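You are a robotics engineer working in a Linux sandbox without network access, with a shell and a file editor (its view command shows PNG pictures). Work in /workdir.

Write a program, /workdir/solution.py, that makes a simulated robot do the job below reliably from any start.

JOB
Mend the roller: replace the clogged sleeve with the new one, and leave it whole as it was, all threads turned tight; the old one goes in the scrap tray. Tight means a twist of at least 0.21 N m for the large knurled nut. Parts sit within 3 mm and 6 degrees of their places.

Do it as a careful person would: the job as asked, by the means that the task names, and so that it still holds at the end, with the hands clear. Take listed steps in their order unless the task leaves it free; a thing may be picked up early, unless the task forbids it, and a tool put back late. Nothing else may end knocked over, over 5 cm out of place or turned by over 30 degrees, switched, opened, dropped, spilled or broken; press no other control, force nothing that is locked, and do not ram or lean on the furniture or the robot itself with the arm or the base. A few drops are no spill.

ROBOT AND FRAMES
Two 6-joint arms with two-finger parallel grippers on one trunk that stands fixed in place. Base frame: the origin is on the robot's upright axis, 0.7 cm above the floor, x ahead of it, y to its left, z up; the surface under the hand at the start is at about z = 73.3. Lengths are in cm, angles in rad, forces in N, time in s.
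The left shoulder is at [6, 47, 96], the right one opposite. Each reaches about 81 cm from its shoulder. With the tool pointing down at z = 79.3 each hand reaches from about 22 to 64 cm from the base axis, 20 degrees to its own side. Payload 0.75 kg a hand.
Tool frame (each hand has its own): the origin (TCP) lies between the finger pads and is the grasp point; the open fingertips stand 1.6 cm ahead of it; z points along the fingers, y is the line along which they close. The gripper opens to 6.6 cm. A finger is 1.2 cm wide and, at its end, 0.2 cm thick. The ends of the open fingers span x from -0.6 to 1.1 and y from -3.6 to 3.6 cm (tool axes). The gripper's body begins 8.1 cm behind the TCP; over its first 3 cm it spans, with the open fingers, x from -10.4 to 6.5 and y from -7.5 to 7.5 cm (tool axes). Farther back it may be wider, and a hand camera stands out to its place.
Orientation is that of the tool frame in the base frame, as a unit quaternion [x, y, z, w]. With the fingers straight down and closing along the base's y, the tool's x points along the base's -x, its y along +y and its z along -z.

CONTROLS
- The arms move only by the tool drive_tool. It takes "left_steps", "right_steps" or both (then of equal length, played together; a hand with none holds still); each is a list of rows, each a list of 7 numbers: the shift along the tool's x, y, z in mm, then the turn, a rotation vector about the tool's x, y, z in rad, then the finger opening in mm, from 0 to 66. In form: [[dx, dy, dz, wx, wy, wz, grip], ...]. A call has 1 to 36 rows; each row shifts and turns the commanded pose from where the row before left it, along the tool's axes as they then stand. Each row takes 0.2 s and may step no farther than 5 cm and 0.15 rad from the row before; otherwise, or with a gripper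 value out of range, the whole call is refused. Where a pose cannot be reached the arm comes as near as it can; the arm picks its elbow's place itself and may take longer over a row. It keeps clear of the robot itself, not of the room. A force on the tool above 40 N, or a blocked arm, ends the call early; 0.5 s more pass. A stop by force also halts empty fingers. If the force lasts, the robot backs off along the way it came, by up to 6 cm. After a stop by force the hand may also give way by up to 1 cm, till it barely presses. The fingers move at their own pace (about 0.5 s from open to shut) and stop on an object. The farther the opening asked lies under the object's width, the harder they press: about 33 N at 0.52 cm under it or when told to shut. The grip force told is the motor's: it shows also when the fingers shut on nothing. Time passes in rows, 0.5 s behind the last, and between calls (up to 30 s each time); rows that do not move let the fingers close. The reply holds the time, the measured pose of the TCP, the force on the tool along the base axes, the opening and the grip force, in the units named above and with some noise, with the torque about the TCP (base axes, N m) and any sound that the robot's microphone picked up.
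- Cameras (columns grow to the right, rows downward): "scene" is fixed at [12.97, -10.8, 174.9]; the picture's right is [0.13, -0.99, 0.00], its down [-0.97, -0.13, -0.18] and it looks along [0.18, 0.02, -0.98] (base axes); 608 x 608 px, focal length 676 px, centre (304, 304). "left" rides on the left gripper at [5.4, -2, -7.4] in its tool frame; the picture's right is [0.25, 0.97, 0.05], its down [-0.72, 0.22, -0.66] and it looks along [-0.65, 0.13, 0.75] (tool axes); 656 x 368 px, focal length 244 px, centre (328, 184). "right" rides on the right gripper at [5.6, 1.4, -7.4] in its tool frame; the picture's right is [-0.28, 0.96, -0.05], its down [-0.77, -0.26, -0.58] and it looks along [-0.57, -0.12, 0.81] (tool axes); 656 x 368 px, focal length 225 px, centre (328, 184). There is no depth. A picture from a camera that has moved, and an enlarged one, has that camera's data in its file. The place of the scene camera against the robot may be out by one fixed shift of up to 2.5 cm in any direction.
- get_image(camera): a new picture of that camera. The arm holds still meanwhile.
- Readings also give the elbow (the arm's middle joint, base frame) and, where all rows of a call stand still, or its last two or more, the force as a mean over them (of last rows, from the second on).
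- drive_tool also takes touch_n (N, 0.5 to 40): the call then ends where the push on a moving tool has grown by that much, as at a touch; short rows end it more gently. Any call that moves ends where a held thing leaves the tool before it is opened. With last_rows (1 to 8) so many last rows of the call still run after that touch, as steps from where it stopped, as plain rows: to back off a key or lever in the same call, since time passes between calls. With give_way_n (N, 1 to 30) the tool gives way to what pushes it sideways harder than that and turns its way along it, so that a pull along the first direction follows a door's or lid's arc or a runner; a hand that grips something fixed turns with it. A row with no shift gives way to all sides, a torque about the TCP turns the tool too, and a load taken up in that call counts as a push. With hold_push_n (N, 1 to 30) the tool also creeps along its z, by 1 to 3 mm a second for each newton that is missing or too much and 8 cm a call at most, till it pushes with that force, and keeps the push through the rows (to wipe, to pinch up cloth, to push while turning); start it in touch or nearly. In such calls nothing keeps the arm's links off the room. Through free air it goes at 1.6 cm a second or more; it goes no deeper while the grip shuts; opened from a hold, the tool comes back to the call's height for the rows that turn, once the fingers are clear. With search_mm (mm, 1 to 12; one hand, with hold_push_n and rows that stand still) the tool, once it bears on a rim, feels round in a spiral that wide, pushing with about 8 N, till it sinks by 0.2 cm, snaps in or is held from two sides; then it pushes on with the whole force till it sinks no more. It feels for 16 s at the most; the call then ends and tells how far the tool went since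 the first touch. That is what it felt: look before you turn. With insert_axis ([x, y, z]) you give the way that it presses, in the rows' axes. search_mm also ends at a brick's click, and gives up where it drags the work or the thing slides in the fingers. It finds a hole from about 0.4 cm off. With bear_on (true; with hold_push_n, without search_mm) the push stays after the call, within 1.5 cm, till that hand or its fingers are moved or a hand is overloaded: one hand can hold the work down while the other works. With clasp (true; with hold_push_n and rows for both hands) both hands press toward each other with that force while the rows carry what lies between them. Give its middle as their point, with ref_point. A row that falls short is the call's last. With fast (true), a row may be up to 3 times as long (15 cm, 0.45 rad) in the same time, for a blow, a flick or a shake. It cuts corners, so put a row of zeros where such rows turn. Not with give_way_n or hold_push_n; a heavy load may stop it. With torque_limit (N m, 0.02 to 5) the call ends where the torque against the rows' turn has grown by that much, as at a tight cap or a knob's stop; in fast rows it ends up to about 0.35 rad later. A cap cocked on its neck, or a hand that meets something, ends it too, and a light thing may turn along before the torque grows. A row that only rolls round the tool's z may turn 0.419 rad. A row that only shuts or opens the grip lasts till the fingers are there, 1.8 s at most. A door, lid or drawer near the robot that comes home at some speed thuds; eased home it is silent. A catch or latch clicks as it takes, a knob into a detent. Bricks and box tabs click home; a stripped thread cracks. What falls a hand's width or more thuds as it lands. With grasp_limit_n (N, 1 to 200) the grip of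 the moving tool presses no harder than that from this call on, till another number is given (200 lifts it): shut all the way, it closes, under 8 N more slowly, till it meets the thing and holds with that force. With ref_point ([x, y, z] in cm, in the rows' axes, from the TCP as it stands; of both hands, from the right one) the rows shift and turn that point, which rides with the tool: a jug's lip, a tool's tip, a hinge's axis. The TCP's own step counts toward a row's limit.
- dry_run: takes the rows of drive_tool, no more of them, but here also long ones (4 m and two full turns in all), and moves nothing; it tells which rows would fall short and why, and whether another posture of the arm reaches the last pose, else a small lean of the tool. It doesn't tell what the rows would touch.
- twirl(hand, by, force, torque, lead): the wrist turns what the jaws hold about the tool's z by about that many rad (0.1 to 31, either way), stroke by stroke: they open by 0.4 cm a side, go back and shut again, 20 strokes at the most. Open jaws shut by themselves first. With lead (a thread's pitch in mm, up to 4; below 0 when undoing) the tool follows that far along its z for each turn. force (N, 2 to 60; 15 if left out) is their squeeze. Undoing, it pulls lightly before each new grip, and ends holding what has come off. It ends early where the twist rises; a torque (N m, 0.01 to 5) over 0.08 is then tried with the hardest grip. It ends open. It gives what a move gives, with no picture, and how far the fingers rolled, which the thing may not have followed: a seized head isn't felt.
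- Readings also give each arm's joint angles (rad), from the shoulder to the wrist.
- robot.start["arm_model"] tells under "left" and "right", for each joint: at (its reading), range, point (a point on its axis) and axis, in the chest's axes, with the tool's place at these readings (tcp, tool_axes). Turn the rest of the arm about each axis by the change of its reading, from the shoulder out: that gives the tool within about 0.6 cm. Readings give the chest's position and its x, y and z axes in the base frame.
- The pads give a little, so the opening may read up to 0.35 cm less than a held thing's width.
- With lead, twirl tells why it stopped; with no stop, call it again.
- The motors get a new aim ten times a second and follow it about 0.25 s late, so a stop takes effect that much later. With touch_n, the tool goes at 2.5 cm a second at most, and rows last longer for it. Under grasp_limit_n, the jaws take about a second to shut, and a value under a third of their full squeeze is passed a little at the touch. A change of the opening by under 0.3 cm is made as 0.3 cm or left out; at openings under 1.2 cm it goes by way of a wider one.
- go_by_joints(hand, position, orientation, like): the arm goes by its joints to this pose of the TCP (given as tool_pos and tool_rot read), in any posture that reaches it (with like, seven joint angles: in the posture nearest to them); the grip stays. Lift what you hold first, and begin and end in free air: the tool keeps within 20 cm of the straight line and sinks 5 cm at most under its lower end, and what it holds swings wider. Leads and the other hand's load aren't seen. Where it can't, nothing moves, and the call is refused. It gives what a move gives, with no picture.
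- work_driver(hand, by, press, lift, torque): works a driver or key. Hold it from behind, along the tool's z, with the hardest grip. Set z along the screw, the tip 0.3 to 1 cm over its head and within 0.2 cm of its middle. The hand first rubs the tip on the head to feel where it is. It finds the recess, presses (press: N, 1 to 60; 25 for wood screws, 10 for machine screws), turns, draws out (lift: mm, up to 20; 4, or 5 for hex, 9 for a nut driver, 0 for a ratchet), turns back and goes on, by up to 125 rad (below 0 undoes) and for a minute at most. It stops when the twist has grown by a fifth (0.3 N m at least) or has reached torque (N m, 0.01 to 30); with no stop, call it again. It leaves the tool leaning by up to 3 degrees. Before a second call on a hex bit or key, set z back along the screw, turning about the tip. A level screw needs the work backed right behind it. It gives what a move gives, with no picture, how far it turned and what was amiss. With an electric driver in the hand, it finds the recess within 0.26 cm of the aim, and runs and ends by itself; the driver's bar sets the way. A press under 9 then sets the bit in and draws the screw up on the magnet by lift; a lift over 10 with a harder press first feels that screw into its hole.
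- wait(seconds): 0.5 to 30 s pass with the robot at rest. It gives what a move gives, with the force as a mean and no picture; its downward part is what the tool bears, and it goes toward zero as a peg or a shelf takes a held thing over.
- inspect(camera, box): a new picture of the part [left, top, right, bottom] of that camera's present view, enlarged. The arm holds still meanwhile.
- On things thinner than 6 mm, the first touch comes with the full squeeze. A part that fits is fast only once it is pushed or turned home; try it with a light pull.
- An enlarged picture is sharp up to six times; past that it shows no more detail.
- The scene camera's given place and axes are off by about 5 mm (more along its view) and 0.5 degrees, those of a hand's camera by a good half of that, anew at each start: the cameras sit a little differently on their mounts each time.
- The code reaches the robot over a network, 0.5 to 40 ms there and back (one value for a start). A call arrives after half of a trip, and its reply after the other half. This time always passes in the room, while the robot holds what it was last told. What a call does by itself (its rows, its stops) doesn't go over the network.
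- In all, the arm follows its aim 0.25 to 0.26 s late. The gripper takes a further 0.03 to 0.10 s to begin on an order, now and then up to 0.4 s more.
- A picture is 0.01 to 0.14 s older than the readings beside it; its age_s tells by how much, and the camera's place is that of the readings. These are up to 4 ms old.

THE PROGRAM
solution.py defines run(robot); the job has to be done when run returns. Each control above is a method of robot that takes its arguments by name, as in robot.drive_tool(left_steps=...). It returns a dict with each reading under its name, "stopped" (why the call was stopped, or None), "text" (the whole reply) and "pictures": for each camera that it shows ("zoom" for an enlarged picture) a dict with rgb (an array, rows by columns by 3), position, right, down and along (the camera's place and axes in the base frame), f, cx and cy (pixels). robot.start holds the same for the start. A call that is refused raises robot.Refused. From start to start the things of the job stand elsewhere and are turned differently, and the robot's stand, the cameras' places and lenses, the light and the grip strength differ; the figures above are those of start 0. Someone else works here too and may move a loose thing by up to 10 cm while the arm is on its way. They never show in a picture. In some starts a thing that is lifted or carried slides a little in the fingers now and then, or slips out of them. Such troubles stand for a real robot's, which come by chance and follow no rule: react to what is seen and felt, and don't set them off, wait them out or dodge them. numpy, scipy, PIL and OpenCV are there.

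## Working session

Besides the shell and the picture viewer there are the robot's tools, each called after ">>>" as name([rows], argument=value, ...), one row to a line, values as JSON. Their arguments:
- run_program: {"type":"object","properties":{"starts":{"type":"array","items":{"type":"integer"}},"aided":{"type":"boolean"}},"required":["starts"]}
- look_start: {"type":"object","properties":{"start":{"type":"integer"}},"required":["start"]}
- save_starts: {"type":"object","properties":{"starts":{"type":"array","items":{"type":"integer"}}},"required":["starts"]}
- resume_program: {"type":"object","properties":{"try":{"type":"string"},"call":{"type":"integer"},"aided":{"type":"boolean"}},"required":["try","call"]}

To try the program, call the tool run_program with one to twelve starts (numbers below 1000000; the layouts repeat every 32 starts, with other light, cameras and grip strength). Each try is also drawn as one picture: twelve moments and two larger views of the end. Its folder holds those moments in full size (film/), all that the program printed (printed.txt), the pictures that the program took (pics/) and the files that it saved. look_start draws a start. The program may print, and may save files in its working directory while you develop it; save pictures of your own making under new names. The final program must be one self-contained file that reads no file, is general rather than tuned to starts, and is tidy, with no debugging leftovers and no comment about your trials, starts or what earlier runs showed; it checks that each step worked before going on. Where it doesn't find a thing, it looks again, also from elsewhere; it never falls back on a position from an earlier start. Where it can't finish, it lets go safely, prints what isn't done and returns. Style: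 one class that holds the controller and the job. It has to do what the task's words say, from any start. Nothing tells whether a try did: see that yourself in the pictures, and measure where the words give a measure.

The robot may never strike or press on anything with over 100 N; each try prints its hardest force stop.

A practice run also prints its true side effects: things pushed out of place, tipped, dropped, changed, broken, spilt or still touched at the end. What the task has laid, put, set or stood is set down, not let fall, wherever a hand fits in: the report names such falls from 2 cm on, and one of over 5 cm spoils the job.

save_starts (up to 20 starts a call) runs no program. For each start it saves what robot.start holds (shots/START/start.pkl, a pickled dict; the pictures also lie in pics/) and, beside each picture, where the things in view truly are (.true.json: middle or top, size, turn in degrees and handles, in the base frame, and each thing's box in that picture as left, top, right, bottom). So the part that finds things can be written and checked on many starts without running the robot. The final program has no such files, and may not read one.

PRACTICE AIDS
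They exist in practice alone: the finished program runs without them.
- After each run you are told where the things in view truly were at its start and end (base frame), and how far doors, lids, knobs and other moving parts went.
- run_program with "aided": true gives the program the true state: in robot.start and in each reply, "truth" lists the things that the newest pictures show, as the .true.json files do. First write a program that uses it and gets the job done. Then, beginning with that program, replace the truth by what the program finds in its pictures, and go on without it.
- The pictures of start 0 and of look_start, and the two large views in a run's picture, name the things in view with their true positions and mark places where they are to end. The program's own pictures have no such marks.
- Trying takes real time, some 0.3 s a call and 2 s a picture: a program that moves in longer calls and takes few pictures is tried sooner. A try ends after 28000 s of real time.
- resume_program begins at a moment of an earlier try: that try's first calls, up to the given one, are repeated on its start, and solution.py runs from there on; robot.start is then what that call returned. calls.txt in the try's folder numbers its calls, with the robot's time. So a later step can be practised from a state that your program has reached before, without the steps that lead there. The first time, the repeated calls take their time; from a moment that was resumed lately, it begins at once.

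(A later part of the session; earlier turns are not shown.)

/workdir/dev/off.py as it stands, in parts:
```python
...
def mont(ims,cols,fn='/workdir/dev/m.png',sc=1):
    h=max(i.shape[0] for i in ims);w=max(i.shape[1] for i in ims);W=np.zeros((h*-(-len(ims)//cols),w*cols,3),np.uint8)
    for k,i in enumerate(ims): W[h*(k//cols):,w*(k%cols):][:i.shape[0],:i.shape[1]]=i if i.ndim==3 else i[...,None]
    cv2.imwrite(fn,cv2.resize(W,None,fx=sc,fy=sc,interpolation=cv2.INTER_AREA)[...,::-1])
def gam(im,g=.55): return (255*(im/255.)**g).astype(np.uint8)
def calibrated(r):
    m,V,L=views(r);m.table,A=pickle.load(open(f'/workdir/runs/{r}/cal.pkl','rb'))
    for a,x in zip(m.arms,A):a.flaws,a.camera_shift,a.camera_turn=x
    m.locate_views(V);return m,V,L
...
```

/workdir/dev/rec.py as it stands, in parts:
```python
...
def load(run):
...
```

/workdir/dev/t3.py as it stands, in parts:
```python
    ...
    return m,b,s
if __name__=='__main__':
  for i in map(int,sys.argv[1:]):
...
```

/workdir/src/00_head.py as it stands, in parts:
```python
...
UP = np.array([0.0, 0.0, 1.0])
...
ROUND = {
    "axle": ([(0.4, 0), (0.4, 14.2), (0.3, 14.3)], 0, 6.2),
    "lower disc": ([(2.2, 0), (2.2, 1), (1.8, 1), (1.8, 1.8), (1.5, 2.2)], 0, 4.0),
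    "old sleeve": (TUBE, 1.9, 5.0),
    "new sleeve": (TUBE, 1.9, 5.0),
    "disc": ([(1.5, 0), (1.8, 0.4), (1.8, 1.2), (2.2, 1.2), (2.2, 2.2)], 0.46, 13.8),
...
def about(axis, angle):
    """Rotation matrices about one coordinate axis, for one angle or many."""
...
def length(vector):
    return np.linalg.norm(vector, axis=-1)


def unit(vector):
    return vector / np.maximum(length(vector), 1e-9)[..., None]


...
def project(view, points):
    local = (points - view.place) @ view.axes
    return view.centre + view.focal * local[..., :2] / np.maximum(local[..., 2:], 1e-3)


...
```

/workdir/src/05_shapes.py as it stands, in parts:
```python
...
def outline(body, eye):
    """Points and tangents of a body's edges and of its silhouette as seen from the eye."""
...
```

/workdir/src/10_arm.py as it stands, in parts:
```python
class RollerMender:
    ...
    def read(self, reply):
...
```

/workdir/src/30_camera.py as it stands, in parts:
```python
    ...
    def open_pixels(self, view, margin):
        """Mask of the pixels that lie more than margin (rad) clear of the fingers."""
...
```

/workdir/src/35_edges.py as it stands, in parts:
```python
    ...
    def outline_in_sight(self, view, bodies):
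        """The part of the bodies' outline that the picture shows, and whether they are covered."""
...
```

```bash
cd /workdir && cut -c1-130 runs/025_start15/out.txt | grep -v "roll left 0.10\|roll right 0.10" | head -330 | awk 'NR<40 || NR>85'
```

```text
>look_over  #1 t0.0
 accept 0.20 (axle lower disc old sleeve) 0.10 =True #69+0 [39.97 -0.63 82.15] s1.026
 accept 0.26 (new sleeve) 0.15 =True #69+0 [ 45.82 -21.9   75.62] s1.026
 accept 0.32 (tray) 0.15 =True #69+0 [ 30.78 -17.12  75.09] s0.960
>measure_roller  #69 t76.7
 choose_grip cap (([39.97 -0.63 95.91] 0)) =(right ([0.64 0.   1.96])) #69+0 
 accept 0.29 (axle lower disc plate) 0.10 =True #76+0 d[-0.5 -1.8  2.7] s1.026
 roll right -2.10 = #76+1 q-2.06 T-0.10 w6.61
 roll right 4.20 = #79+1 q2.13 T0.11 w6.61
 roll right -2.10 = #82+1 q0.04 T-0.11 w6.61
 accept 0.17 (axle lower disc plate) 0.10 =True #85+0 d[ 1.5  1.8 -6. ] s1.046
>take_off cap #85 t130.1
 choose_grip cap (([40.07 -0.63 95.85] 2.14)) =(right ([0.65 0.   1.97])) #85+0 
 accept 0.29 (axle lower disc plate) 0.10 =True #89+0 d[-0.6 -1.   1.4] s1.046
 settle right [39.94 -0.82 99.81] 0.15 = #89+1 e[-0.9  1.1 -0.1] F[2. 4. 4.] w6.61
 accept 0.28 (axle lower disc plate) 0.10 =True #92+0 d[ 0.1  0.3 -1. ] s1.046
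 settle right [40.17 -0.5  98.56] = #92+1 e[ 0.5 -0.1 -0.5] F[2. 3. 4.] w3.50
 press right [40.17 -0.5  97.96] 5 =-0.34 #93+1 e[ 0.7 -0.2 -3.4] F[14. 20.  3.] w3.50
 shut_fingers right cap = #94+2 w1.79 33N
      ! 101 145.3 heard: pop
 press right [40.17 -0.5  99.46] 35 =-0.13 #96+6 e[1.9 2.1 1.3] F[ 3.  2. -4.] w1.79
 press right [ 40.17  -0.5  100.1 ] 10 =0.02 #102+2 e[ 1.   0.2 -0.2] F[ 8. 10.  2.] w1.79
  accept 0.35 (cap) 0.10 =True #106+0 d[ 0.5  0.4 -0.8] s1.046
 check_hold right =view #104+2 d[-0.1 -0.4  1.1] tilt[-0.1  0.6  0. ]
 choose_spot right [40.02 -0.69 75.4 ] =[27.6  -0.45 75.79] #106+0 
  accept 0.32 (cap) 0.10 =True #112+0 d[ 0.3 -0.   0.3] s1.046
 check_hold right =view #110+2 d[ 0.  -0.1 -0.1] tilt[-0.   0.6 -0. ]
 settle right [27.64 -0.23 78.84] 0.20 = #112+1 e[0.  0.7 1. ] F[0. 2. 4.] w1.79
 press right [27.64 -0.23 76.14] 7.50 =1.23 #113+9 e[ 0.1  0.6 12.3] F[ 2.  2. 14.] w1.79
>unscrew  #125 t167.1
 accept 0.22 (axle lower disc plate) 0.10 =True #131+0 d[-0.4 -0.   1.2] s1.046
 settle right [39.95 -0.74 95.74] 0.30 = #131+1 e[-1.5 -1.1 -2.5] F[-14. -17.  -4.] w6.57
 roll right 2.59 = #132+1 q2.59 T0.07 w6.57
 accept 0.23 (axle lower disc plate) 0.10 =True #135+0 d[-0.   1.8 -0.3] s1.046
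 settle right [39.94 -0.56 95.7 ] 0.06 = #135+3 e[0.1 0.5 0. ] F[3. 5. 2.] w6.57
 shut_fingers right nut 200 = #138+2 w3.04 33N
 roll right -5.20 = #140+1 q-2.60 T-0.13 w2.96
 press right [40.21 -0.53 96.21] 5 =0.59 #141+3 e[-0.  -0.1 -5.9] F[  1.   0. -10.] w2.96
 roll right 5.20 = #146+1 q2.59 T0.10 w4.75
 settle right [29.62  9.6  79.03] 0.20 = #246+1 e[-1.7  0.2 -2. ] F[1. 3. 3.] w2.96
 press right [29.62  9.6  76.33] 7.50 =1.14 #247+9 e[ 0.5  0.9 11.4] F[-1.  1.  8.] w2.96
>take_off bush #259 t380.7
 choose_grip bush (([40.14 -0.62 92.69] 5.91)) =(right ([0.6  0.   1.82])) #259+0 
 accept 0.24 (axle lower disc plate) 0.10 =True #265+0 d[-1.5 -0.9 -5.1] s1.046
 settle right [39.93 -0.78 95.62] 0.15 = #265+1 e[0.9 0.  0.6] F[2. 2. 5.] w6.57
 accept 0.23 (axle lower disc plate) 0.10 =True #268+0 d[ 0.2  0.6 -1.5] s1.046
 settle right [40.14 -0.48 94.53] = #268+1 e[ 0.1 -0.6 -1.1] F[-1. -2.  2.] w3.88
 press right [40.14 -0.48 93.93] 5 =0.07 #269+2 e[0.3 0.5 0.7] F[12. 17.  3.] w3.88
 shut_fingers right bush = #271+2 w2.17 33N
 press right [40.14 -0.48 95.43] 15 =-0.16 #273+4 e[0.4 1.2 1.6] F[ 3.  3. -3.] w2.17
 press right [40.14 -0.48 99.83] 10 =-0.03 #277+6 e[ 0.2 -1.1  0.3] F[ -8. -12.  -4.] w2.17
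  accept 0.39 (bush) 0.10 =True #285+0 d[ 0.1 -0.2  1.6] s1.046
 check_hold right =view #283+2 d[ 0.2 -0.3 -1.6] tilt[-0.1 -1.8  0. ]
 choose_spot right [40.   -0.65 75.3 ] =[25.65 -6.3  75.79] #285+0 
  accept 0.35 (bush) 0.10 =True #290+0 d[ 1.   1.  -1.4] s1.046
 check_hold right =view #288+2 d[-0.6 -0.3  1.9] tilt[-0.   1.3 -0.1]
 settle right [25.69 -6.03 79.1 ] 0.20 = #290+1 e[0.1 1.7 1.8] F[1. 2. 3.] w2.17
 press right [25.69 -6.03 76.4 ] 7.50 =1.05 #291+15 e[ 0.1  0.1 10.5] F[ -6. -12.  14.] w2.17
>take_off disc #309 t427.8
 choose_grip disc (([40.   -0.65 89.73] 8.21)) =(right ([0.99 0.   2.95])) #309+0 
 accept 0.22 (axle lower disc plate) 0.10 =True #315+0 d[-0.2 -0.1 -0.1] s1.046
 settle right [39.69 -1.04 94.63] 0.15 = #315+2 e[-0.6 -0.9 -1.3] F[6. 8. 2.] w6.57
 accept 0.21 (axle lower disc plate) 0.10 =True #319+0 d[ 0.4  0.1 -0.2] s1.046
 settle right [40.06 -0.59 93.4 ] = #319+1 e[-0.1 -0.2 -0. ] F[-10. -13.  -2.] w6.19
 press right [40.06 -0.59 92.8 ] 5 =0.02 #320+3 e[-0.4 -0.7  0.2] F[ -8. -10.  -1.] w6.19
 shut_fingers right disc = #323+2 w4.37 33N
 press right [40.06 -0.59 94.3 ] 15 =-0.30 #325+8 e[0.  0.5 3. ] F[ 1.  2. -5.] w4.37
 press right [ 40.06  -0.59 101.01] 10 =0.05 #333+8 e[-1.  -0.2 -0.5] F[-12. -15.  -7.] w4.37
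  accept 0.32 (disc) 0.10 =True #343+0 d[-0.5 -1.   2.3] s1.046
 check_hold right =view #341+2 d[ 0.7 -0.2 -2.3] tilt[-0.1  2.2  0. ]
 choose_spot right [40.02 -0.65 75.26] =[31.5  -6.3  75.79] #343+0 
  accept 0.39 (disc) 0.10 =True #349+0 d[ 2.  -1.4 -2.4] s1.046
 check_hold right =view #347+2 d[-0.9 -0.2  3.3] tilt[-0.1 -5.6  0. ]
 settle right [31.77 -6.41 80.44] 0.20 = #349+1 e[ 0.8  0.5 -0. ] F[-1.  1.  3.] w4.33
 press right [31.77 -6.41 77.74] 7.50 =1.03 #350+11 e[ 0.1  1.4 10.3] F[-3. -5. 13.] w4.33
>scrap  #364 t480.0
 choose_grip old sleeve (([40.02 -0.65 80.49] 17.41) ([ 30.78 -17.12  75.54] 4.50)) =(right ([4.11 0.   7.3 ])) #364+0 
 accept 0.28 (axle lower disc plate) 0.10 =True #370+0 d[-0.2  0.1  1.4] s1.046
 settle right [39.01 -2.35 92.82] 0.15 = #370+1 e[-0.6 -0.5  1. ] F[-9. -9.  0.] w6.61
 accept 0.28 (axle lower disc plate) 0.10 =True #373+0 d[ 0.1 -0.1 -0.3] s1.046
 settle right [40.06 -0.55 89.58] = #373+2 e[ 0.3 -0.7 -0.3] F[-2. -2.  2.] w6.61
 press right [40.06 -0.55 88.98] 5 =-0.16 #375+2 e[-0.6 -0.4 -1.6] F[1. 2. 4.] w6.61
 shut_fingers right old sleeve = #377+2 w5.43 33N
 press right [40.06 -0.55 90.48] 15 =-0.00 #379+6 e[-0.3  0.9  0. ] F[-3. -2. -6.] w5.43
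 press right [ 40.06  -0.55 106.39] 10 =0.02 #385+11 e[-0.3 -1.2 -0.2] F[-4. -4. -6.] w5.43
  accept 0.30 (old sleeve) 0.10 =True #398+0 d[0.5 0.7 0.5] s1.046
 check_hold right =view #396+2 d[-0.4 -0.3  0.2] tilt[-0.   0.5 -0. ]
  accept 0.28 (old sleeve) 0.10 =True #403+0 d[ 0.1 -1.1 -1.2] s1.046
 check_hold right =view #401+2 d[ 0.3 -0.2  1.6] tilt[-0.1 -1.4  0.1]
 settle right [ 30.9  -17.29  85.12] 0.20 = #403+1 e[-0.3  0.3 -0.3] F[1. 3. 4.] w5.36
 press right [ 30.9  -17.29  82.42] 7.50 =1.74 #404+7 e[ 0.3  0.1 17.4] F[ 2.  5. 20.] w5.36
>put_on new sleeve #414 t531.1
 choose_grip new sleeve (([ 45.82 -21.9   75.62] 4.00) ([40.01 -0.65 80.61] 17.41)) =(right ([4.11 0.   7.3 ])) #414+0 
 accept 0.38 (new sleeve) 0.10 =True #420+0 d[ 0.4  1.1 -4.2] s1.046
 settle right [ 47.76 -22.3   87.38] 0.15 = #420+1 e[-0.5 -0.8 -1.9] F[12.  4. -0.] w6.57
 accept 0.41 (new sleeve) 0.10 =True #423+0 d[-0.1 -0.2  0.4] s1.046
 settle right [ 45.75 -21.78  84.21] = #423+1 e[0.5 0.2 0.3] F[17.  7. -4.] w6.57
 press right [ 45.75 -21.78  83.61] 5 =-0.08 #424+2 e[ 0.3 -0.3 -0.8] F[-6. -3.  2.] w6.57
 shut_fingers right new sleeve = #426+2 w5.47 33N
  accept 0.36 (new sleeve) 0.10 =True #431+0 d[-0.1  0.6  0.3] s1.046
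 check_hold right =view #429+2 d[ 0.1 -0.7 -0.2] tilt[ 0.  -0.3 -0. ]
  accept 0.33 (new sleeve) 0.10 =True #436+0 d[0.2 0.6 0.3] s1.046
 check_hold right =view #434+2 d[-0.1  0.   0.1] tilt[-0.1 -0.1  0. ]
 settle right [ 40.01  -0.5  106.27] 0.30 = #436+1 e[-0.7 -1.  -1.4] F[2. 2. 5.] w5.47
  accept 0.32 (new sleeve) 0.10 =True #439+0 d[0.1 0.2 0.2] s1.046
 check_hold right =view #437+2 d[ 0.   0.1 -0. ] tilt[-0.1 -0.  -0. ]
 accept 0.14 (axle lower disc plate) 0.10 =True #439+0 d[-0.2 -2.  -1.5] s1.046
 settle right [ 39.99  -0.71 105.42] 0.06 = #439+3 e[-0.1  0.  -0. ] F[5. 7. 4.] w5.47
 press right [39.99 -0.71 88.21] 7.50 =0.65 #442+40 e[0.6 0.7 6.5] F[ 1.  3. 12.] w5.47
 accept 0.25 (axle lower disc plate) 0.10 =True #488+0 d[0.8 1.1 1.5] s1.046
>put_on disc #488 t603.5
 choose_grip disc (([31.54 -6.19 75.35] 4.00) ([40.07 -0.74 89.8 ] 8.21)) =(right ([0.99 0.   2.95])) #488+0 
 accept 0.33 (disc) 0.10 =True #494+0 d[ 0.4 -0.5 -0. ] s1.046
 settle right [31.2  -5.95 80.26] 0.15 = #494+1 e[-0.7 -0.5 -2.3] F[-1. -1.  3.] w6.57
 accept 0.32 (disc) 0.10 =True #497+0 d[-0.2  0.5  0.5] s1.046
 settle right [31.62 -6.24 79.1 ] = #497+3 e[0.5 0.6 1.2] F[-2. -4.  3.] w6.19
 press right [31.62 -6.24 78.5 ] 5 =-0.01 #500+2 e[-0.9 -0.  -0.1] F[-3. -5.  2.] w6.19
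 shut_fingers right disc = #502+2 w4.45 33N
  accept 0.32 (disc) 0.10 =True #507+0 d[-0.4 -0.2 -0.3] s1.046
 check_hold right =view #505+2 d[ 0.8 -0.3  0.2] tilt[-0.1  0.1  0.1]
  accept 0.31 (disc) 0.10 =True #512+0 d[ 0.4  0.5 -0.3] s1.046
 check_hold right =view #510+2 d[-0.4 -0.1  0.6] tilt[-0.1 -0.5  0. ]
 settle right [ 40.06  -0.66 101.19] 0.30 = #512+1 e[-0.1 -0.4 -1.5] F[2. 2. 5.] w4.45
  accept 0.33 (disc) 0.10 =True #515+0 d[0.2 0.2 0.4] s1.046
 check_hold right =view #513+2 d[ 0.2  0.  -0.3] tilt[-0.1  0.2  0. ]
 accept 0.19 (axle lower disc plate) 0.10 =True #515+0 d[ 0.5 -0.4 -1.3] s1.046
 settle right [ 40.13  -0.69 100.34] 0.06 = #515+4 e[ 0.1 -0.3  0.8] F[ 3.  4. -2.] w4.45
 press right [40.13 -0.69 92.33] 7.50 =3.50 #519+26 e[-0.2  1.4 35. ] F[-2. -2.  9.] w4.45
 press right [ 40.13  -0.69 101.04] 15 =0.02 #545+6 e[-0.4  0.  -0.2] F[-11. -16.  -7.] w4.45
 settle right [ 40.13  -0.69 101.04] 0.30 = #551+1 e[ 0.3 -0.5  0.6] F[ -8. -12.  -6.] w4.45
  accept 0.33 (disc) 0.10 =True #554+0 d[0.5 0.9 0.1] s1.046
 check_hold right =view #552+2 d[-0.6 -0.1  0.4] tilt[ 0.  -1.5 -0. ]
 accept 0.19 (axle lower disc plate) 0.10 =True #554+0 d[ 0.1 -0.1  0.1] s1.046
 settle right [ 40.29  -0.68 100.36] 0.06 = #554+2 e[-0.3  0.  -0.5] F[-11. -16.  -7.] w4.45
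 press right [40.29 -0.68 92.36] 7.50 =7.55 #556+6 e[ 0.3  0.1 75.5] F[-2. -4. 10.] w4.45
 press right [ 40.29  -0.68 101.06] 15 =-0.18 #562+2 e[1.  0.2 1.8] F[ 1. -1. -3.] w4.45
 settle right [ 40.14  -0.68 101.06] 0.30 = #564+1 e[2.1 0.3 0.9] F[14. 17.  5.] w4.45
  accept 0.32 (disc) 0.10 =True #567+0 d[0.3 0.3 0.1] s1.046
 check_hold right =view #565+2 d[-0.   0.1  0. ] tilt[-0.1 -0.   0.1]
 accept 0.18 (axle lower disc plate) 0.10 =True #567+0 d[-2.7 -1.   4. ] s1.046
 settle right [ 39.96  -0.66 100.76] 0.06 = #567+7 e[ 0.5 -0.1 -0.4] F[ -8. -12.  -3.] w4.45
 press right [39.96 -0.66 92.76] 7.50 =0.20 #574+30 e[0.4 0.9 2. ] F[-1. -2. 13.] w4.41
 accept 0.19 (axle lower disc plate) 0.10 =True #610+0 d[ 1.5  1.  -2.4] s1.046
>put_on bush #610 t715.0
 choose_grip bush (([25.71 -6.12 75.37] 4.00) ([40.01 -0.79 92.14] 5.91)) =(right ([0.6  0.   1.82])) #610+0 
 accept 0.33 (bush) 0.10 =True #616+0 d[ 0.8  0.7 -2.1] s1.046
 settle right [25.77 -6.13 78.61] 0.15 = #616+3 e[0.6 0.6 0.6] F[0. 1. 3.] w6.61
 accept 0.34 (bush) 0.10 =True #621+0 d[-0.6 -0.2  1.6] s1.046
 settle right [25.79 -5.85 77.83] = #621+3 e[-0.1 -0.7 -1.1] F[ 3.  7. -2.] w3.91
 press right [25.79 -5.85 77.23] 5 =0.16 #624+5 e[1.2 0.4 1.6] F[1. 0. 8.] w3.88
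 shut_fingers right bush = #629+2 w2.17 33N
  accept 0.39 (bush) 0.10 =True #634+0 d[ 0.6 -0.4  2. ] s1.046
 check_hold right =view #632+2 d[ 0.2 -0.6 -1.9] tilt[-0.   1.  -0.1]
  accept 0.39 (bush) 0.10 =True #639+0 d[-0.1  0.1  1. ] s1.046
 check_hold right =view #637+2 d[-0.1  0.2 -0.9] tilt[-0.1 -4.  -0. ]
 settle right [40.28 -0.36 99.78] 0.30 = #639+1 e[-0.1 -1.2 -3.4] F[-13. -19.  -7.] w2.17
  accept 0.39 (bush) 0.10 =True #642+0 d[ 0.7  0.7 -1.3] s1.046
 check_hold right =view #640+2 d[-0.4 -0.3  1.7] tilt[-0.   1.6 -0. ]
 accept 0.24 (axle lower disc plate) 0.10 =True #642+0 d[ 0.5  0.4 -1.6] s1.046
 settle right [40.24 -0.38 99.1 ] 0.06 = #642+10 e[-0.  -0.1  1.9] F[-3. -5. -6.] w2.17
 press right [40.24 -0.38 93.39] 7.50 =0.55 #652+26 e[-0.2  1.6  5.5] F[ 1.  3. 14.] w2.17
 accept 0.20 (axle lower disc plate) 0.10 =True #684+0 d[-0.2 -0.3  1.8] s1.046
>put_on nut #684 t783.2
 choose_grip nut (([29.61  9.41 75.43] 4.00) ([40.04 -0.77 93.41] 4.65)) =(right ([0.88 0.   2.2 ])) #684+0 
 accept 0.32 (nut) 0.10 =True #691+0 d[ 1.1  1.1 -1.2] s1.046
 settle right [29.59  9.2  79.42] 0.15 = #691+2 e[-0.6 -0.9 -0.8] F[ -7. -16.   2.] w6.57
 accept 0.26 (nut) 0.10 =True #695+0 d[0.2 0.3 0.3] s1.046
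 settle right [29.82  9.73 78.3 ] = #695+1 e[-0.5 -0.2 -1.2] F[ -8. -17.   2.] w4.75
 press right [29.82  9.73 77.7 ] 5 =0.08 #696+2 e[0.2 1.2 0.8] F[ 4. 11. -1.] w4.75
 shut_fingers right nut = #698+2 w2.96 34N
  accept 0.29 (nut) 0.10 =True #703+0 d[ 0.3 -0.4  1.1] s1.046
 check_hold right =view #701+2 d[ 0.3 -0.3 -1. ] tilt[-0.1 -3.4  0. ]
  accept 0.35 (nut) 0.10 =True #708+0 d[ 0.8  0.5 -4.1] s1.046
 check_hold right =view #706+2 d[ 0.5 -0.4  4.3] tilt[-0.  -1.5 -0. ]
 settle right [ 40.21  -0.42 100.73] 0.30 = #708+1 e[ 0.6 -0.4 -1.6] F[-14. -19.  -9.] w2.96
  accept 0.33 (nut) 0.10 =True #711+0 d[0.7 0.6 0. ] s1.046
 check_hold right =view #709+2 d[-0.1 -0.2  0.1] tilt[-0.  -0.2 -0. ]
 accept 0.20 (axle lower disc plate) 0.10 =True #711+0 d[ 0.5  0.4 -0.3] s1.046
 settle right [ 40.25  -0.37 100.02] 0.06 = #711+2 e[ 0.5  0.2 -0.6] F[11. 15.  3.] w2.96
 press right [40.25 -0.37 95.57] 7.50 =0.98 #713+14 e[0.2 0.9 9.8] F[ 4.  6. 14.] w2.96
 accept 0.19 (axle lower disc plate) 0.10 =True #733+0 d[-0.5 -0.3  0.4] s1.046
>screw_on  #733 t827.8
 accept 0.23 (axle lower disc plate) 0.10 =True #737+0 d[ 0.3  0.  -0.1] s1.046
 settle right [40.02 -0.81 96.32] 0.30 = #737+1 e[0.5 0.1 0.2] F[-14. -18.  -6.] w6.54
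 roll right -2.61 = #738+1 q-2.60 T-0.13 w6.54
 accept 0.21 (axle lower disc plate) 0.10 =True #741+0 d[0.4 1.4 0.1] s1.046
 settle right [40.05 -0.67 96.32] 0.06 = #741+1 e[0.1 0.3 0.8] F[-13. -19.  -5.] w6.54
 shut_fingers right nut 12 = #742+2 w3.00 10N
 roll right 5.20 = #744+1 q2.59 T0.13 w3.00
 roll right -5.19 = #748+1 q-2.60 T-0.12 w4.71
 accept 0.20 (axle lower disc plate) 0.10 =True #751+0 d[ 0.1  0.2 -1.6] s1.046
 settle right [40.06 -0.65 96.15] 0.06 = #751+4 e[ 0.4 -0.7  0.3] F[-14. -18.  -6.] w4.71
 shut_fingers right nut 12 = #755+2 w3.00 10N
 roll right 5.20 = #757+1 q2.59 T0.13 w3.00
 roll right -5.19 = #761+1 q-2.60 T-0.12 w4.71
 accept 0.18 (axle lower disc plate) 0.10 =True #764+0 d[ 0.2  0.7 -0.9] s1.046
 settle right [40.08 -0.57 96.05] 0.06 = #764+2 e[ 0.4 -0.1 -0.4] F[-6. -9. -6.] w4.71
 shut_fingers right nut 12 = #766+2 w3.00 10N
 roll right 5.20 = #768+1 q2.59 T0.12 w3.00
 roll right -5.19 = #772+1 q-2.59 T-0.08 w4.71
 accept 0.16 (axle lower disc plate) 0.10 =True #775+0 d[-0.1 -0.1 -1.7] s1.046
 settle right [40.07 -0.58 95.88] 0.06 = #775+2 e[ 0.6 -0.1  0.1] F[-3. -5. -5.] w4.71
 shut_fingers right nut 12 = #777+2 w3.00 10N
 roll right 5.20 = #779+1 q2.59 T0.11 w3.00
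 roll right -5.19 = #783+1 q-2.60 T-0.11 w4.71
 accept 0.16 (axle lower disc plate) 0.10 =True #786+0 d[ 0.7 -0.2  4.4] s1.046
 settle right [40.14 -0.6  95.88] 0.06 = #786+5 e[-0.6 -0.7 -0.3] F[13. 18.  2.] w4.71
 shut_fingers right nut 12 = #791+2 w3.00 10N
 roll right 5.20 = #793+1 q2.60 T0.13 w3.00
 roll right -5.20 = #797+1 q-2.60 T-0.05 w4.71
 accept 0.20 (axle lower disc plate) 0.10 =True #800+0 d[-0.6 -0.3 -1.6] s1.046
 settle right [40.09 -0.62 95.72] 0.06 = #800+3 e[-0.4  0.4 -0. ] F[16. 21.  5.] w4.71
 shut_fingers right nut 12 = #803+2 w3.00 11N
 roll right 5.20 = #805+1 q2.60 T0.12 w3.04
 roll right -5.20 = #809+1 q-2.60 T-0.12 w4.71
 accept 0.18 (axle lower disc plate) 0.10 =True #812+0 d[-0.1 -0.  -1.1] s1.046
 settle right [40.08 -0.63 95.6 ] 0.06 = #812+2 e[0.  0.1 0.3] F[3. 4. 5.] w4.71
 shut_fingers right nut 12 = #814+2 w3.00 9N
      ! 816 1016.7 stopped in row 18 (right hand): the torque grew by the amount asked; the commanded pose is now the measured one
 roll right 5.20 =stopped in row 18 (right hand): the torque grew by the amount asked; the commanded pose is now the measured one 
 >twist_home right #819 t1018.7
  roll right -1.62 = #819+1 q-1.79 T-0.11 w4.75
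  accept 0.21 (axle lower disc plate) 0.10 =True #827+0 d[ 0.2 -1.1  0.9] s1.046
  settle right [40.1  -0.73 95.65] 0.06 = #827+6 e[-0.1 -0.2 -0.1] F[-14. -18.  -6.] w4.75
  shut_fingers right nut 200 = #833+2 w3.00 33N
 roll right 1.22 = #838+1 q-0.01 T0.09 w4.71
>put_on cap #840 t1040.3
 choose_grip cap (([27.62 -0.4  75.52] 4.00) ([40.14 -0.68 95.77] 2.14)) =(right ([0.65 0.   1.97])) #840+0 
 accept 0.31 (cap) 0.10 =True #846+0 d[ 0.2 -0.3 -0.6] s1.046
 settle right [27.59 -0.54 79.28] 0.15 = #846+4 e[-0.3 -0.9  0.5] F[-1. -0. -6.] w6.61
 accept 0.40 (cap) 0.10 =True #852+0 d[ 0.1  0.4 -0. ] s1.046
 settle right [27.75 -0.17 78.11] = #852+4 e[0.4 0.4 0.4] F[3. 7. 0.] w3.50
 press right [27.75 -0.17 77.51] 5 =-0.09 #856+2 e[-0.3 -1.  -0.9] F[-2. -5.  3.] w3.50
 shut_fingers right cap = #858+2 w1.79 32N
  accept 0.36 (cap) 0.10 =True #863+0 d[ 0.6  0.5 -0.2] s1.046
 check_hold right =view #861+2 d[ 0.1 -0.4  0.2] tilt[-0.  -0.2 -0. ]
  accept 0.37 (cap) 0.10 =True #868+0 d[ 0.3  0.3 -0.2] s1.046
 check_hold right =view #866+2 d[-0.  -0.1  0.3] tilt[-0.   0.5 -0. ]
 settle right [40.19 -0.54 99.92] 0.30 = #868+1 e[-1.   0.4 -0.5] F[14. 20.  5.] w1.79
  accept 0.33 (cap) 0.10 =True #871+0 d[ 0.2  0.4 -0.1] s1.046
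 check_hold right =view #869+2 d[-0.1 -0.1  0.1] tilt[-0.  -0.1  0. ]
 accept 0.25 (axle lower disc plate) 0.10 =True #871+0 d[-0.9 -0.  -0. ] s1.046
 settle right [40.08 -0.54 99.22] 0.06 = #871+1 e[-0.2 -0.2  0.3] F[14. 19.  5.] w1.79
      ! 881 1077.9 heard: snap
 press right [40.08 -0.54 97.28] 32 =0.03 #872+18 e[-0.2 -0.3  0.3] F[ 8. 10. 29.] w1.75
 accept 0.24 (axle lower disc plate) 0.10 =True #896+0 d[-0.7 -0.8  2.2] s1.046
DONE 1097.0
real 1378 s cpu 56
```

```bash
cd /workdir && ls runs/025_start15 runs/025_start15/film | head -40; cat runs/025_start15/printed.txt | head -60; grep "roll right 0.10" runs/025_start15/out.txt; cat dev/summ.txt | head -40
```

```text
runs/025_start15:
cal.pkl
calls.txt
film
film.png
fits.pkl
log.pkl
out.txt
pics
printed.txt
solution.py

runs/025_start15/film:
00_0s.png
01_35s.png
02_72s.png
03_139s.png
04_192s.png
05_274s.png
06_345s.png
07_473s.png
08_646s.png
09_795s.png
10_937s.png
11_1097s.png
DONE
  roll right 0.10 = #820+1 q-1.71 T0.09 w4.75
  roll right 0.10 = #821+1 q-1.60 T0.11 w4.75
  roll right 0.10 = #822+1 q-1.51 T0.08 w4.75
  roll right 0.10 = #823+1 q-1.40 T0.09 w4.75
  roll right 0.10 = #824+1 q-1.31 T0.09 w4.75
  roll right 0.10 = #835+1 q-1.22 T0.48 w3.00
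===  0 cam [ 12.97 -10.8  174.9 ] [ 0.1784  0.0239 -0.9837] 676.1 (608, 608, 3) L [27.21, 10.1, 105.36] R [35.4, -22.18, 105.41]
    black tip cap [37.2, -2.4, 94.1] [1.7, 1.7, 1.8] -86.0 0 [93.2, 95.0]
    blue end disc [37.2, -2.4, 88.6] [4.2, 4.2, 2.1] -86.0 180 [87.5, 89.7]
    clogged sleeve [37.2, -2.4, 83.9] [5.2, 5.2, 9.7] -86.0 0 [79.0, 88.7]
    large knurled nut [37.2, -2.4, 92.0] [2.9, 2.9, 1.9] 149.0 0 [91.1, 93.0]
    new sleeve [39.5, -22.4, 79.1] [5.2, 5.2, 9.7] -85.0 0 [74.2, 83.9]
    paint roller frame [36.7, 5.1, 84.1] [22.7, 8.7, 19.8] -86.0 0 [74.2, 94.0]
    roller job board [34.2, -5.0, 73.8] [54.4, 33.1, 0.9] -93.0 0 [73.3, 74.2]
    roller leaflet [68.9, -6.6, 86.6] [42.0, 19.3, 26.5] -79.0 0 [73.3, 99.9]
    scrap tray [26.4, -21.8, 75.5] [15.6, 11.2, 2.6] 86.0 0 [74.2, 76.8]
    steel bush [37.2, -2.4, 90.2] [2.1, 2.1, 1.2] -86.0 0 [89.7, 90.8]
===  1 cam [ 53.17 -66.95 147.88] [-0.1215  0.7718 -0.6242] 748.9 (608, 608, 3) L [31.77, 15.57, 106.2] R [27.91, -7.13, 106.12]
    black tip cap [46.5, 6.9, 94.9] [1.8, 1.8, 1.9] -41.0 0 [94.0, 95.8]
    blue end disc [46.5, 6.9, 79.6] [4.3, 4.3, 2.2] -41.0 0 [78.5, 80.7]
    blue end disc [46.5, 6.9, 89.3] [4.3, 4.3, 2.2] -41.0 180 [88.2, 90.4]
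    clogged sleeve [46.5, 6.9, 84.5] [5.3, 5.3, 9.9] -41.0 0 [79.5, 89.4]
    large knurled nut [46.5, 6.9, 92.7] [3.0, 3.0, 2.0] -1.0 0 [91.7, 93.7]
    new sleeve [46.9, 20.6, 79.5] [5.3, 5.3, 9.9] 96.0 0 [74.6, 84.5]
    paint roller frame [40.7, 12.0, 84.7] [23.2, 8.9, 20.2] -41.0 0 [74.6, 94.8]
    roller job board [42.2, 2.4, 74.2] [53.8, 33.8, 0.9] -50.0 0 [73.7, 74.6]
    roller leaflet [67.5, 23.3, 87.0] [42.0, 19.3, 26.5] -48.0 0 [73.7, 100.3]
    scrap tray [47.6, -16.7, 75.8] [15.9, 12.4, 2.4] 130.0 0 [74.6, 77.0]
    steel bush [46.5, 6.9, 91.0] [2.2, 2.2, 1.2] -41.0 0 [90.4, 91.6]
===  2 cam [-12.29  33.7  160.54] [ 0.5003 -0.5001 -0.7068] 646.8 (608, 608, 3) L [31.74, 15.62, 106.34] R [26.41, -11.71, 106.35]
    black tip cap [39.7, 1.8, 95.1] [1.8, 1.8, 1.9] -79.0 0 [94.1, 96.0]
    blue end disc [39.7, 1.8, 79.9] [4.3, 4.3, 2.2] -79.0 0 [78.8, 81.0]
    blue end disc [39.7, 1.8, 89.5] [4.3, 4.3, 2.2] -79.0 180 [88.4, 90.6]
    clogged sleeve [39.7, 1.8, 84.7] [5.3, 5.3, 9.8] -79.0 0 [79.8, 89.6]
    large knurled nut [39.7, 1.8, 92.8] [2.9, 2.9, 2.0] -79.0 0 [91.8, 93.7]
    new sleeve [45.0, -8.1, 79.8] [5.3, 5.3, 9.8] 89.0 0 [74.9, 84.7]
    paint roller frame [38.2, 9.2, 85.0] [23.1, 8.8, 20.1] -79.0 0 [74.9, 95.0]
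    roller job board [32.9, -1.6, 74.4] [58.5, 33.8, 0.9] -90.0 0 [74.0, 74.9]
    roller leaflet [64.0, 7.0, 87.3] [42.0, 19.3, 26.5] -88.0 0 [74.0, 100.5]
    scrap tray [26.4, -20.7, 76.1] [14.8, 12.2, 2.3] 87.0 0 [74.9, 77.2]
    steel bush [39.7, 1.8, 91.2] [2.2, 2.2, 1.2] -79.0 0 [90.6, 91.8]
===  3 cam [ 26.78  65.48 159.35] [ 0.1663 -0.6951 -0.6994] 680.7 (608, 608, 3) L [30.65, 17.96, 112.25] R [26.33, -12.11, 112.23]
    black tip cap [40.6, 3.8, 96.4] [1.9, 1.9, 2.0] -85.0 0 [95.4, 97.4]
    blue end disc [40.6, 3.8, 80.5] [4.5, 4.5, 2.3] -85.0 0 [79.4, 81.6]
    blue end disc [40.6, 3.8, 90.6] [4.5, 4.5, 2.3] -85.0 180 [89.5, 91.7]
    clogged sleeve [40.6, 3.8, 85.6] [5.6, 5.6, 10.3] -85.0 0 [80.4, 90.7]
```

View /workdir/start0/pics/000_scene.png

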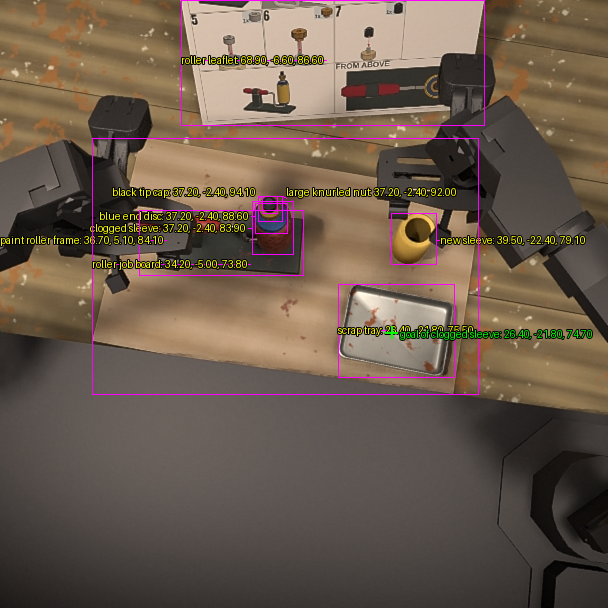

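View /workdir/runs/025_start15/film.png

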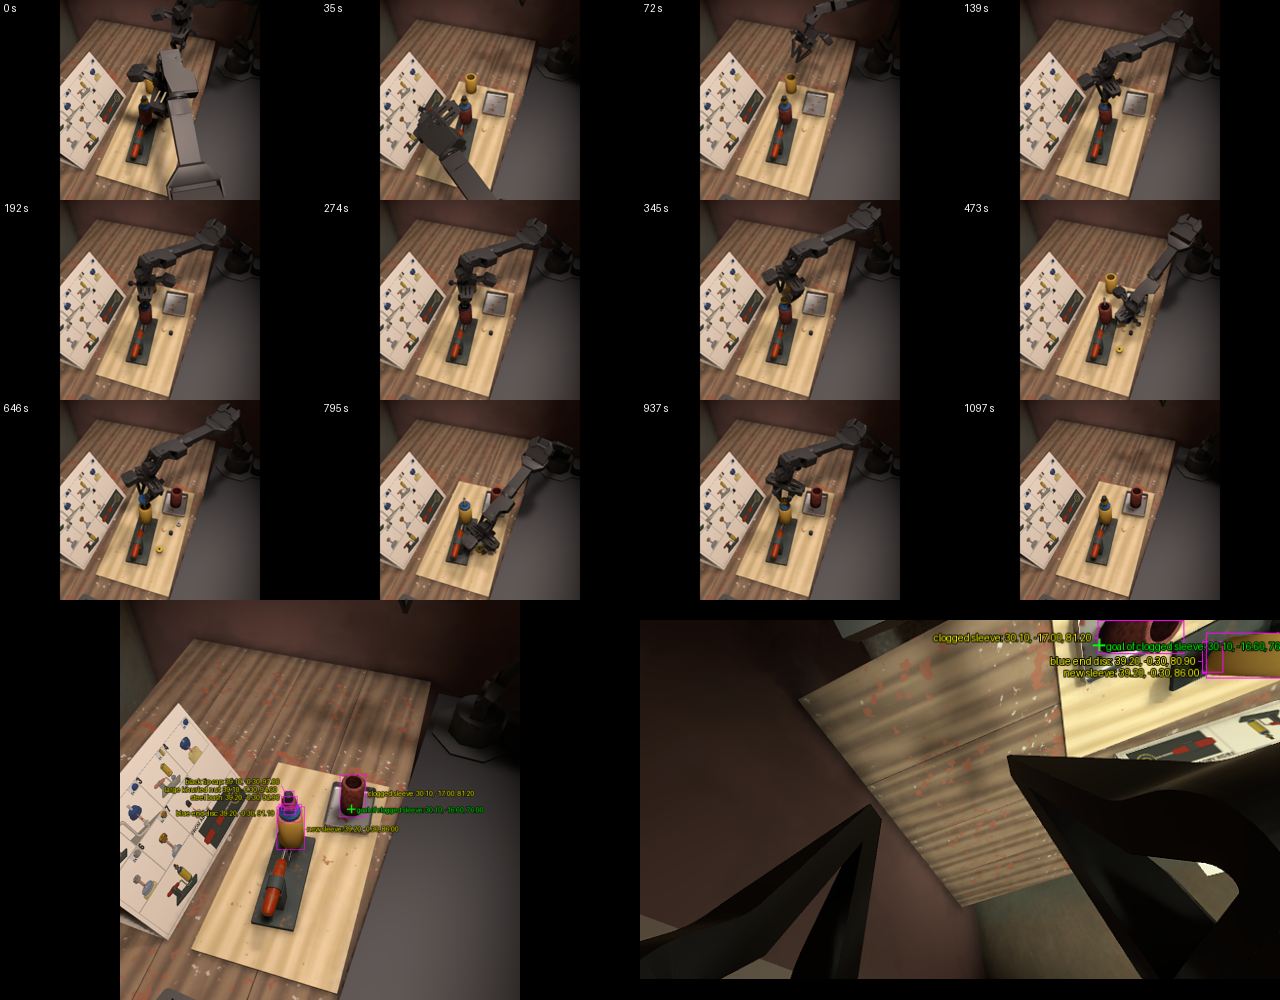

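```bash
cd /workdir && cat > dev/ov.py <<'E'
import sys
exec(open('/workdir/dev/off.py').read())
def overlay(run,ids,size=320,cols=4,names=None,pad=1.25):
    m,V,L=calibrated(run);fits,states=pickle.load(open(f'/workdir/runs/{run}/fits.pkl','rb'));ims=[]
    for i in ids:
        f=[f for f in fits if f['views'][0]<=i];i=f[-1]['views'][0];f=[x for x in f if x['views'][0]==i]
        v=[v for v in V if v.i==i][0]
        nxt=[k for k in states if k>i]
        m.things=f[-1]['things'];B={}
        for nm in {x['bodies'][0].name for x in f}:
            g=max([x for x in f if x['bodies'][0].name==nm],key=lambda x:x['merit'])
            for b in g['bodies']:
                if b.name==nm or b.name not in B:B[b.name]=b
        P=m.outline_in_sight(v,list(B.values()))[0]
        top=[b for b in B.values() if b.name in (names or ('cap','nut','bush','disc'))] or list(B.values())
        Q=np.vstack([outline(b,v.place)[0] for b in top]);p=project(v,Q);c=(p.min(0)+p.max(0))/2;k=size/(np.ptp(p,axis=0).max()*pad+10)
        M=np.array([[k,0,size/2-k*c[0]],[0,k,size/2-k*c[1]]]);im=cv2.warpAffine(gam(v.rgb,.6),M,(size,size),flags=cv2.INTER_CUBIC)
        for x,y in np.rint(project(v,P)*k+M[:,2]).astype(int):
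            if 0<=x<size and 0<=y<size:im[y,x]=(0,255,0)
        cv2.putText(im,str(i),(3,14),0,.5,(255,255,255));ims.append(im)
    mont(ims,cols)
if __name__=='__main__':overlay(sys.argv[1],[int(a) for a in sys.argv[2:]])
E
export OMP_NUM_THREADS=1 OPENBLAS_NUM_THREADS=1; python dev/ov.py 025_start15 76 92 106 135 265 285 319 343 497 642 695 852; sed -n 40,86p runs/025_start15/out.txt | grep -c "roll right -5.20"
```

```text
5
```

View /workdir/dev/m.png

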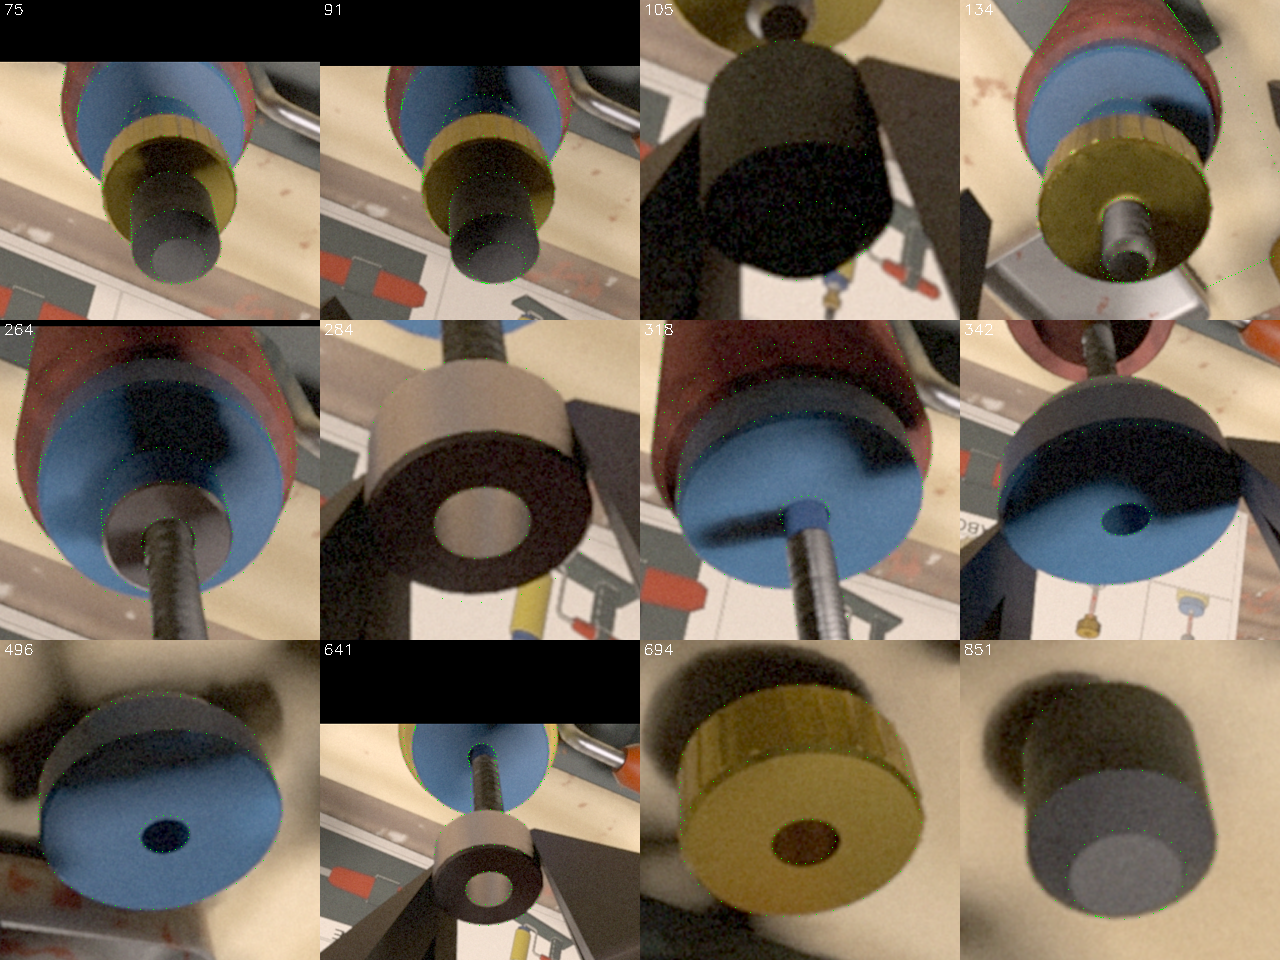

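```bash
cd /workdir && grep -A11 "^=== 15 " dev/summ.txt | cut -c1-110; cat > dev/tomo.py <<'E'
import sys
exec(open('/workdir/dev/off.py').read())
def items(run):
    m,V,L=calibrated(run);fits,states=pickle.load(open(f'/workdir/runs/{run}/fits.pkl','rb'));V={v.i:v for v in V};out={}
    for f in fits:
        if len(f['views'])==1 and f['views'][0] in V and V[f['views'][0]].zoom:
            k=(f['views'][0],f['bodies'][0].name)
            if k not in out or f['merit']>out[k]['merit']:out[k]=f
    return m,V,out,states
if __name__=='__main__':
  m,V,F,S=items('025_start15');ims=[]
  for name,R,H in [('cap',(0.2,1.2),(1,2.2)),('nut',(0.2,1.8),(0.5,2.3)),('bush',(0.2,1.4),(-.3,1.5)),('disc',(1.4,2.6),(0.9,2.5)),('new sleeve',(1.4,3.0),(9.2,10.4)),('old sleeve',(1.4,3.0),(9.2,10.4))]:
    rs=np.arange(*R,0.02);hs=np.arange(*H,0.02);A=np.zeros((len(hs),len(rs)));N=A+30
    for (i,n),f in F.items():
        if n!=name:continue
        v=V[i];b=f['bodies'][0];im=np.log(cv2.GaussianBlur(v.rgb+np.float32(14),(0,0),1.2))
        gx,gy=cv2.Sobel(im,-1,1,0)/8,cv2.Sobel(im,-1,0,1)/8;op=m.open_pixels(v,0.02)
        e=(v.place-b.foot)@b.axes;a0=np.arctan2(e[1],e[0])
        for a in a0+np.linspace(-np.pi,np.pi,90):
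            d=about(2,a);P=b.foot+((rs[None,:,None]*d[:,0]+hs[:,None,None]*UP)*b.size)@b.axes.T
            p=project(v,P);t=unit(project(v,P+.01*b.axes@d[:,1])-p);p=np.float32(p)
            g=length(cv2.remap(gx,p,None,1)*t[...,1:]-cv2.remap(gy,p,None,1)*t[...,:1]);o=cv2.remap(op,p,None,0)
            A+=o*g/(g+.05);N+=o
    A/=N;im=cv2.applyColorMap(cv2.resize((255*(A-A.min())/np.ptp(A)).astype(np.uint8)[::-1],None,fx=4,fy=4,interpolation=cv2.INTER_CUBIC),cv2.COLORMAP_INFERNO)[...,::-1].copy()
    for r,h in [*ROUND[name][0],(ROUND[name][1],ROUND[name][0][-1][1])]:cv2.circle(im,(int((r-rs[0])*200+2),int((hs[-1]-h)*200+2)),2,(0,255,0),-1)
    pk=np.argwhere((A==cv2.dilate(A,np.ones((5,5))))&(A>A.min()+.6*np.ptp(A)))
    print(name,[(round(rs[j],2),round(hs[i],2),round(A[i,j],2)) for i,j in pk].__repr__().replace('np.float64',''))
    ims.append(im)
  mont(ims,3)
E
export OMP_NUM_THREADS=1 OPENBLAS_NUM_THREADS=1; python dev/tomo.py
```

```text
cap [((0.9), (1.52), (0.74)), ((0.5), (1.92), (0.66))]
nut [((1.48), (1.98), (0.83)), ((0.4), (2.02), (0.69))]
bush [((1.08), (1.16), (0.74)), ((0.46), (1.22), (0.78))]
disc [((2.2), (2.18), (0.79)), ((2.1), (2.28), (0.69))]
new sleeve [((2.7), (9.86), (0.62)), ((1.86), (10.0), (0.84)), ((2.52), (10.02), (0.75))]
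old sleeve [((2.68), (9.82), (0.58)), ((2.9), (9.84), (0.56)), ((2.56), (9.88), (0.58)), ((2.28), (9.9), (0.61)), ((2.42), (9.94), (0.61)), ((1.86), (10.0), (0.71)), ((2.16), (10.1), (0.59))]
```

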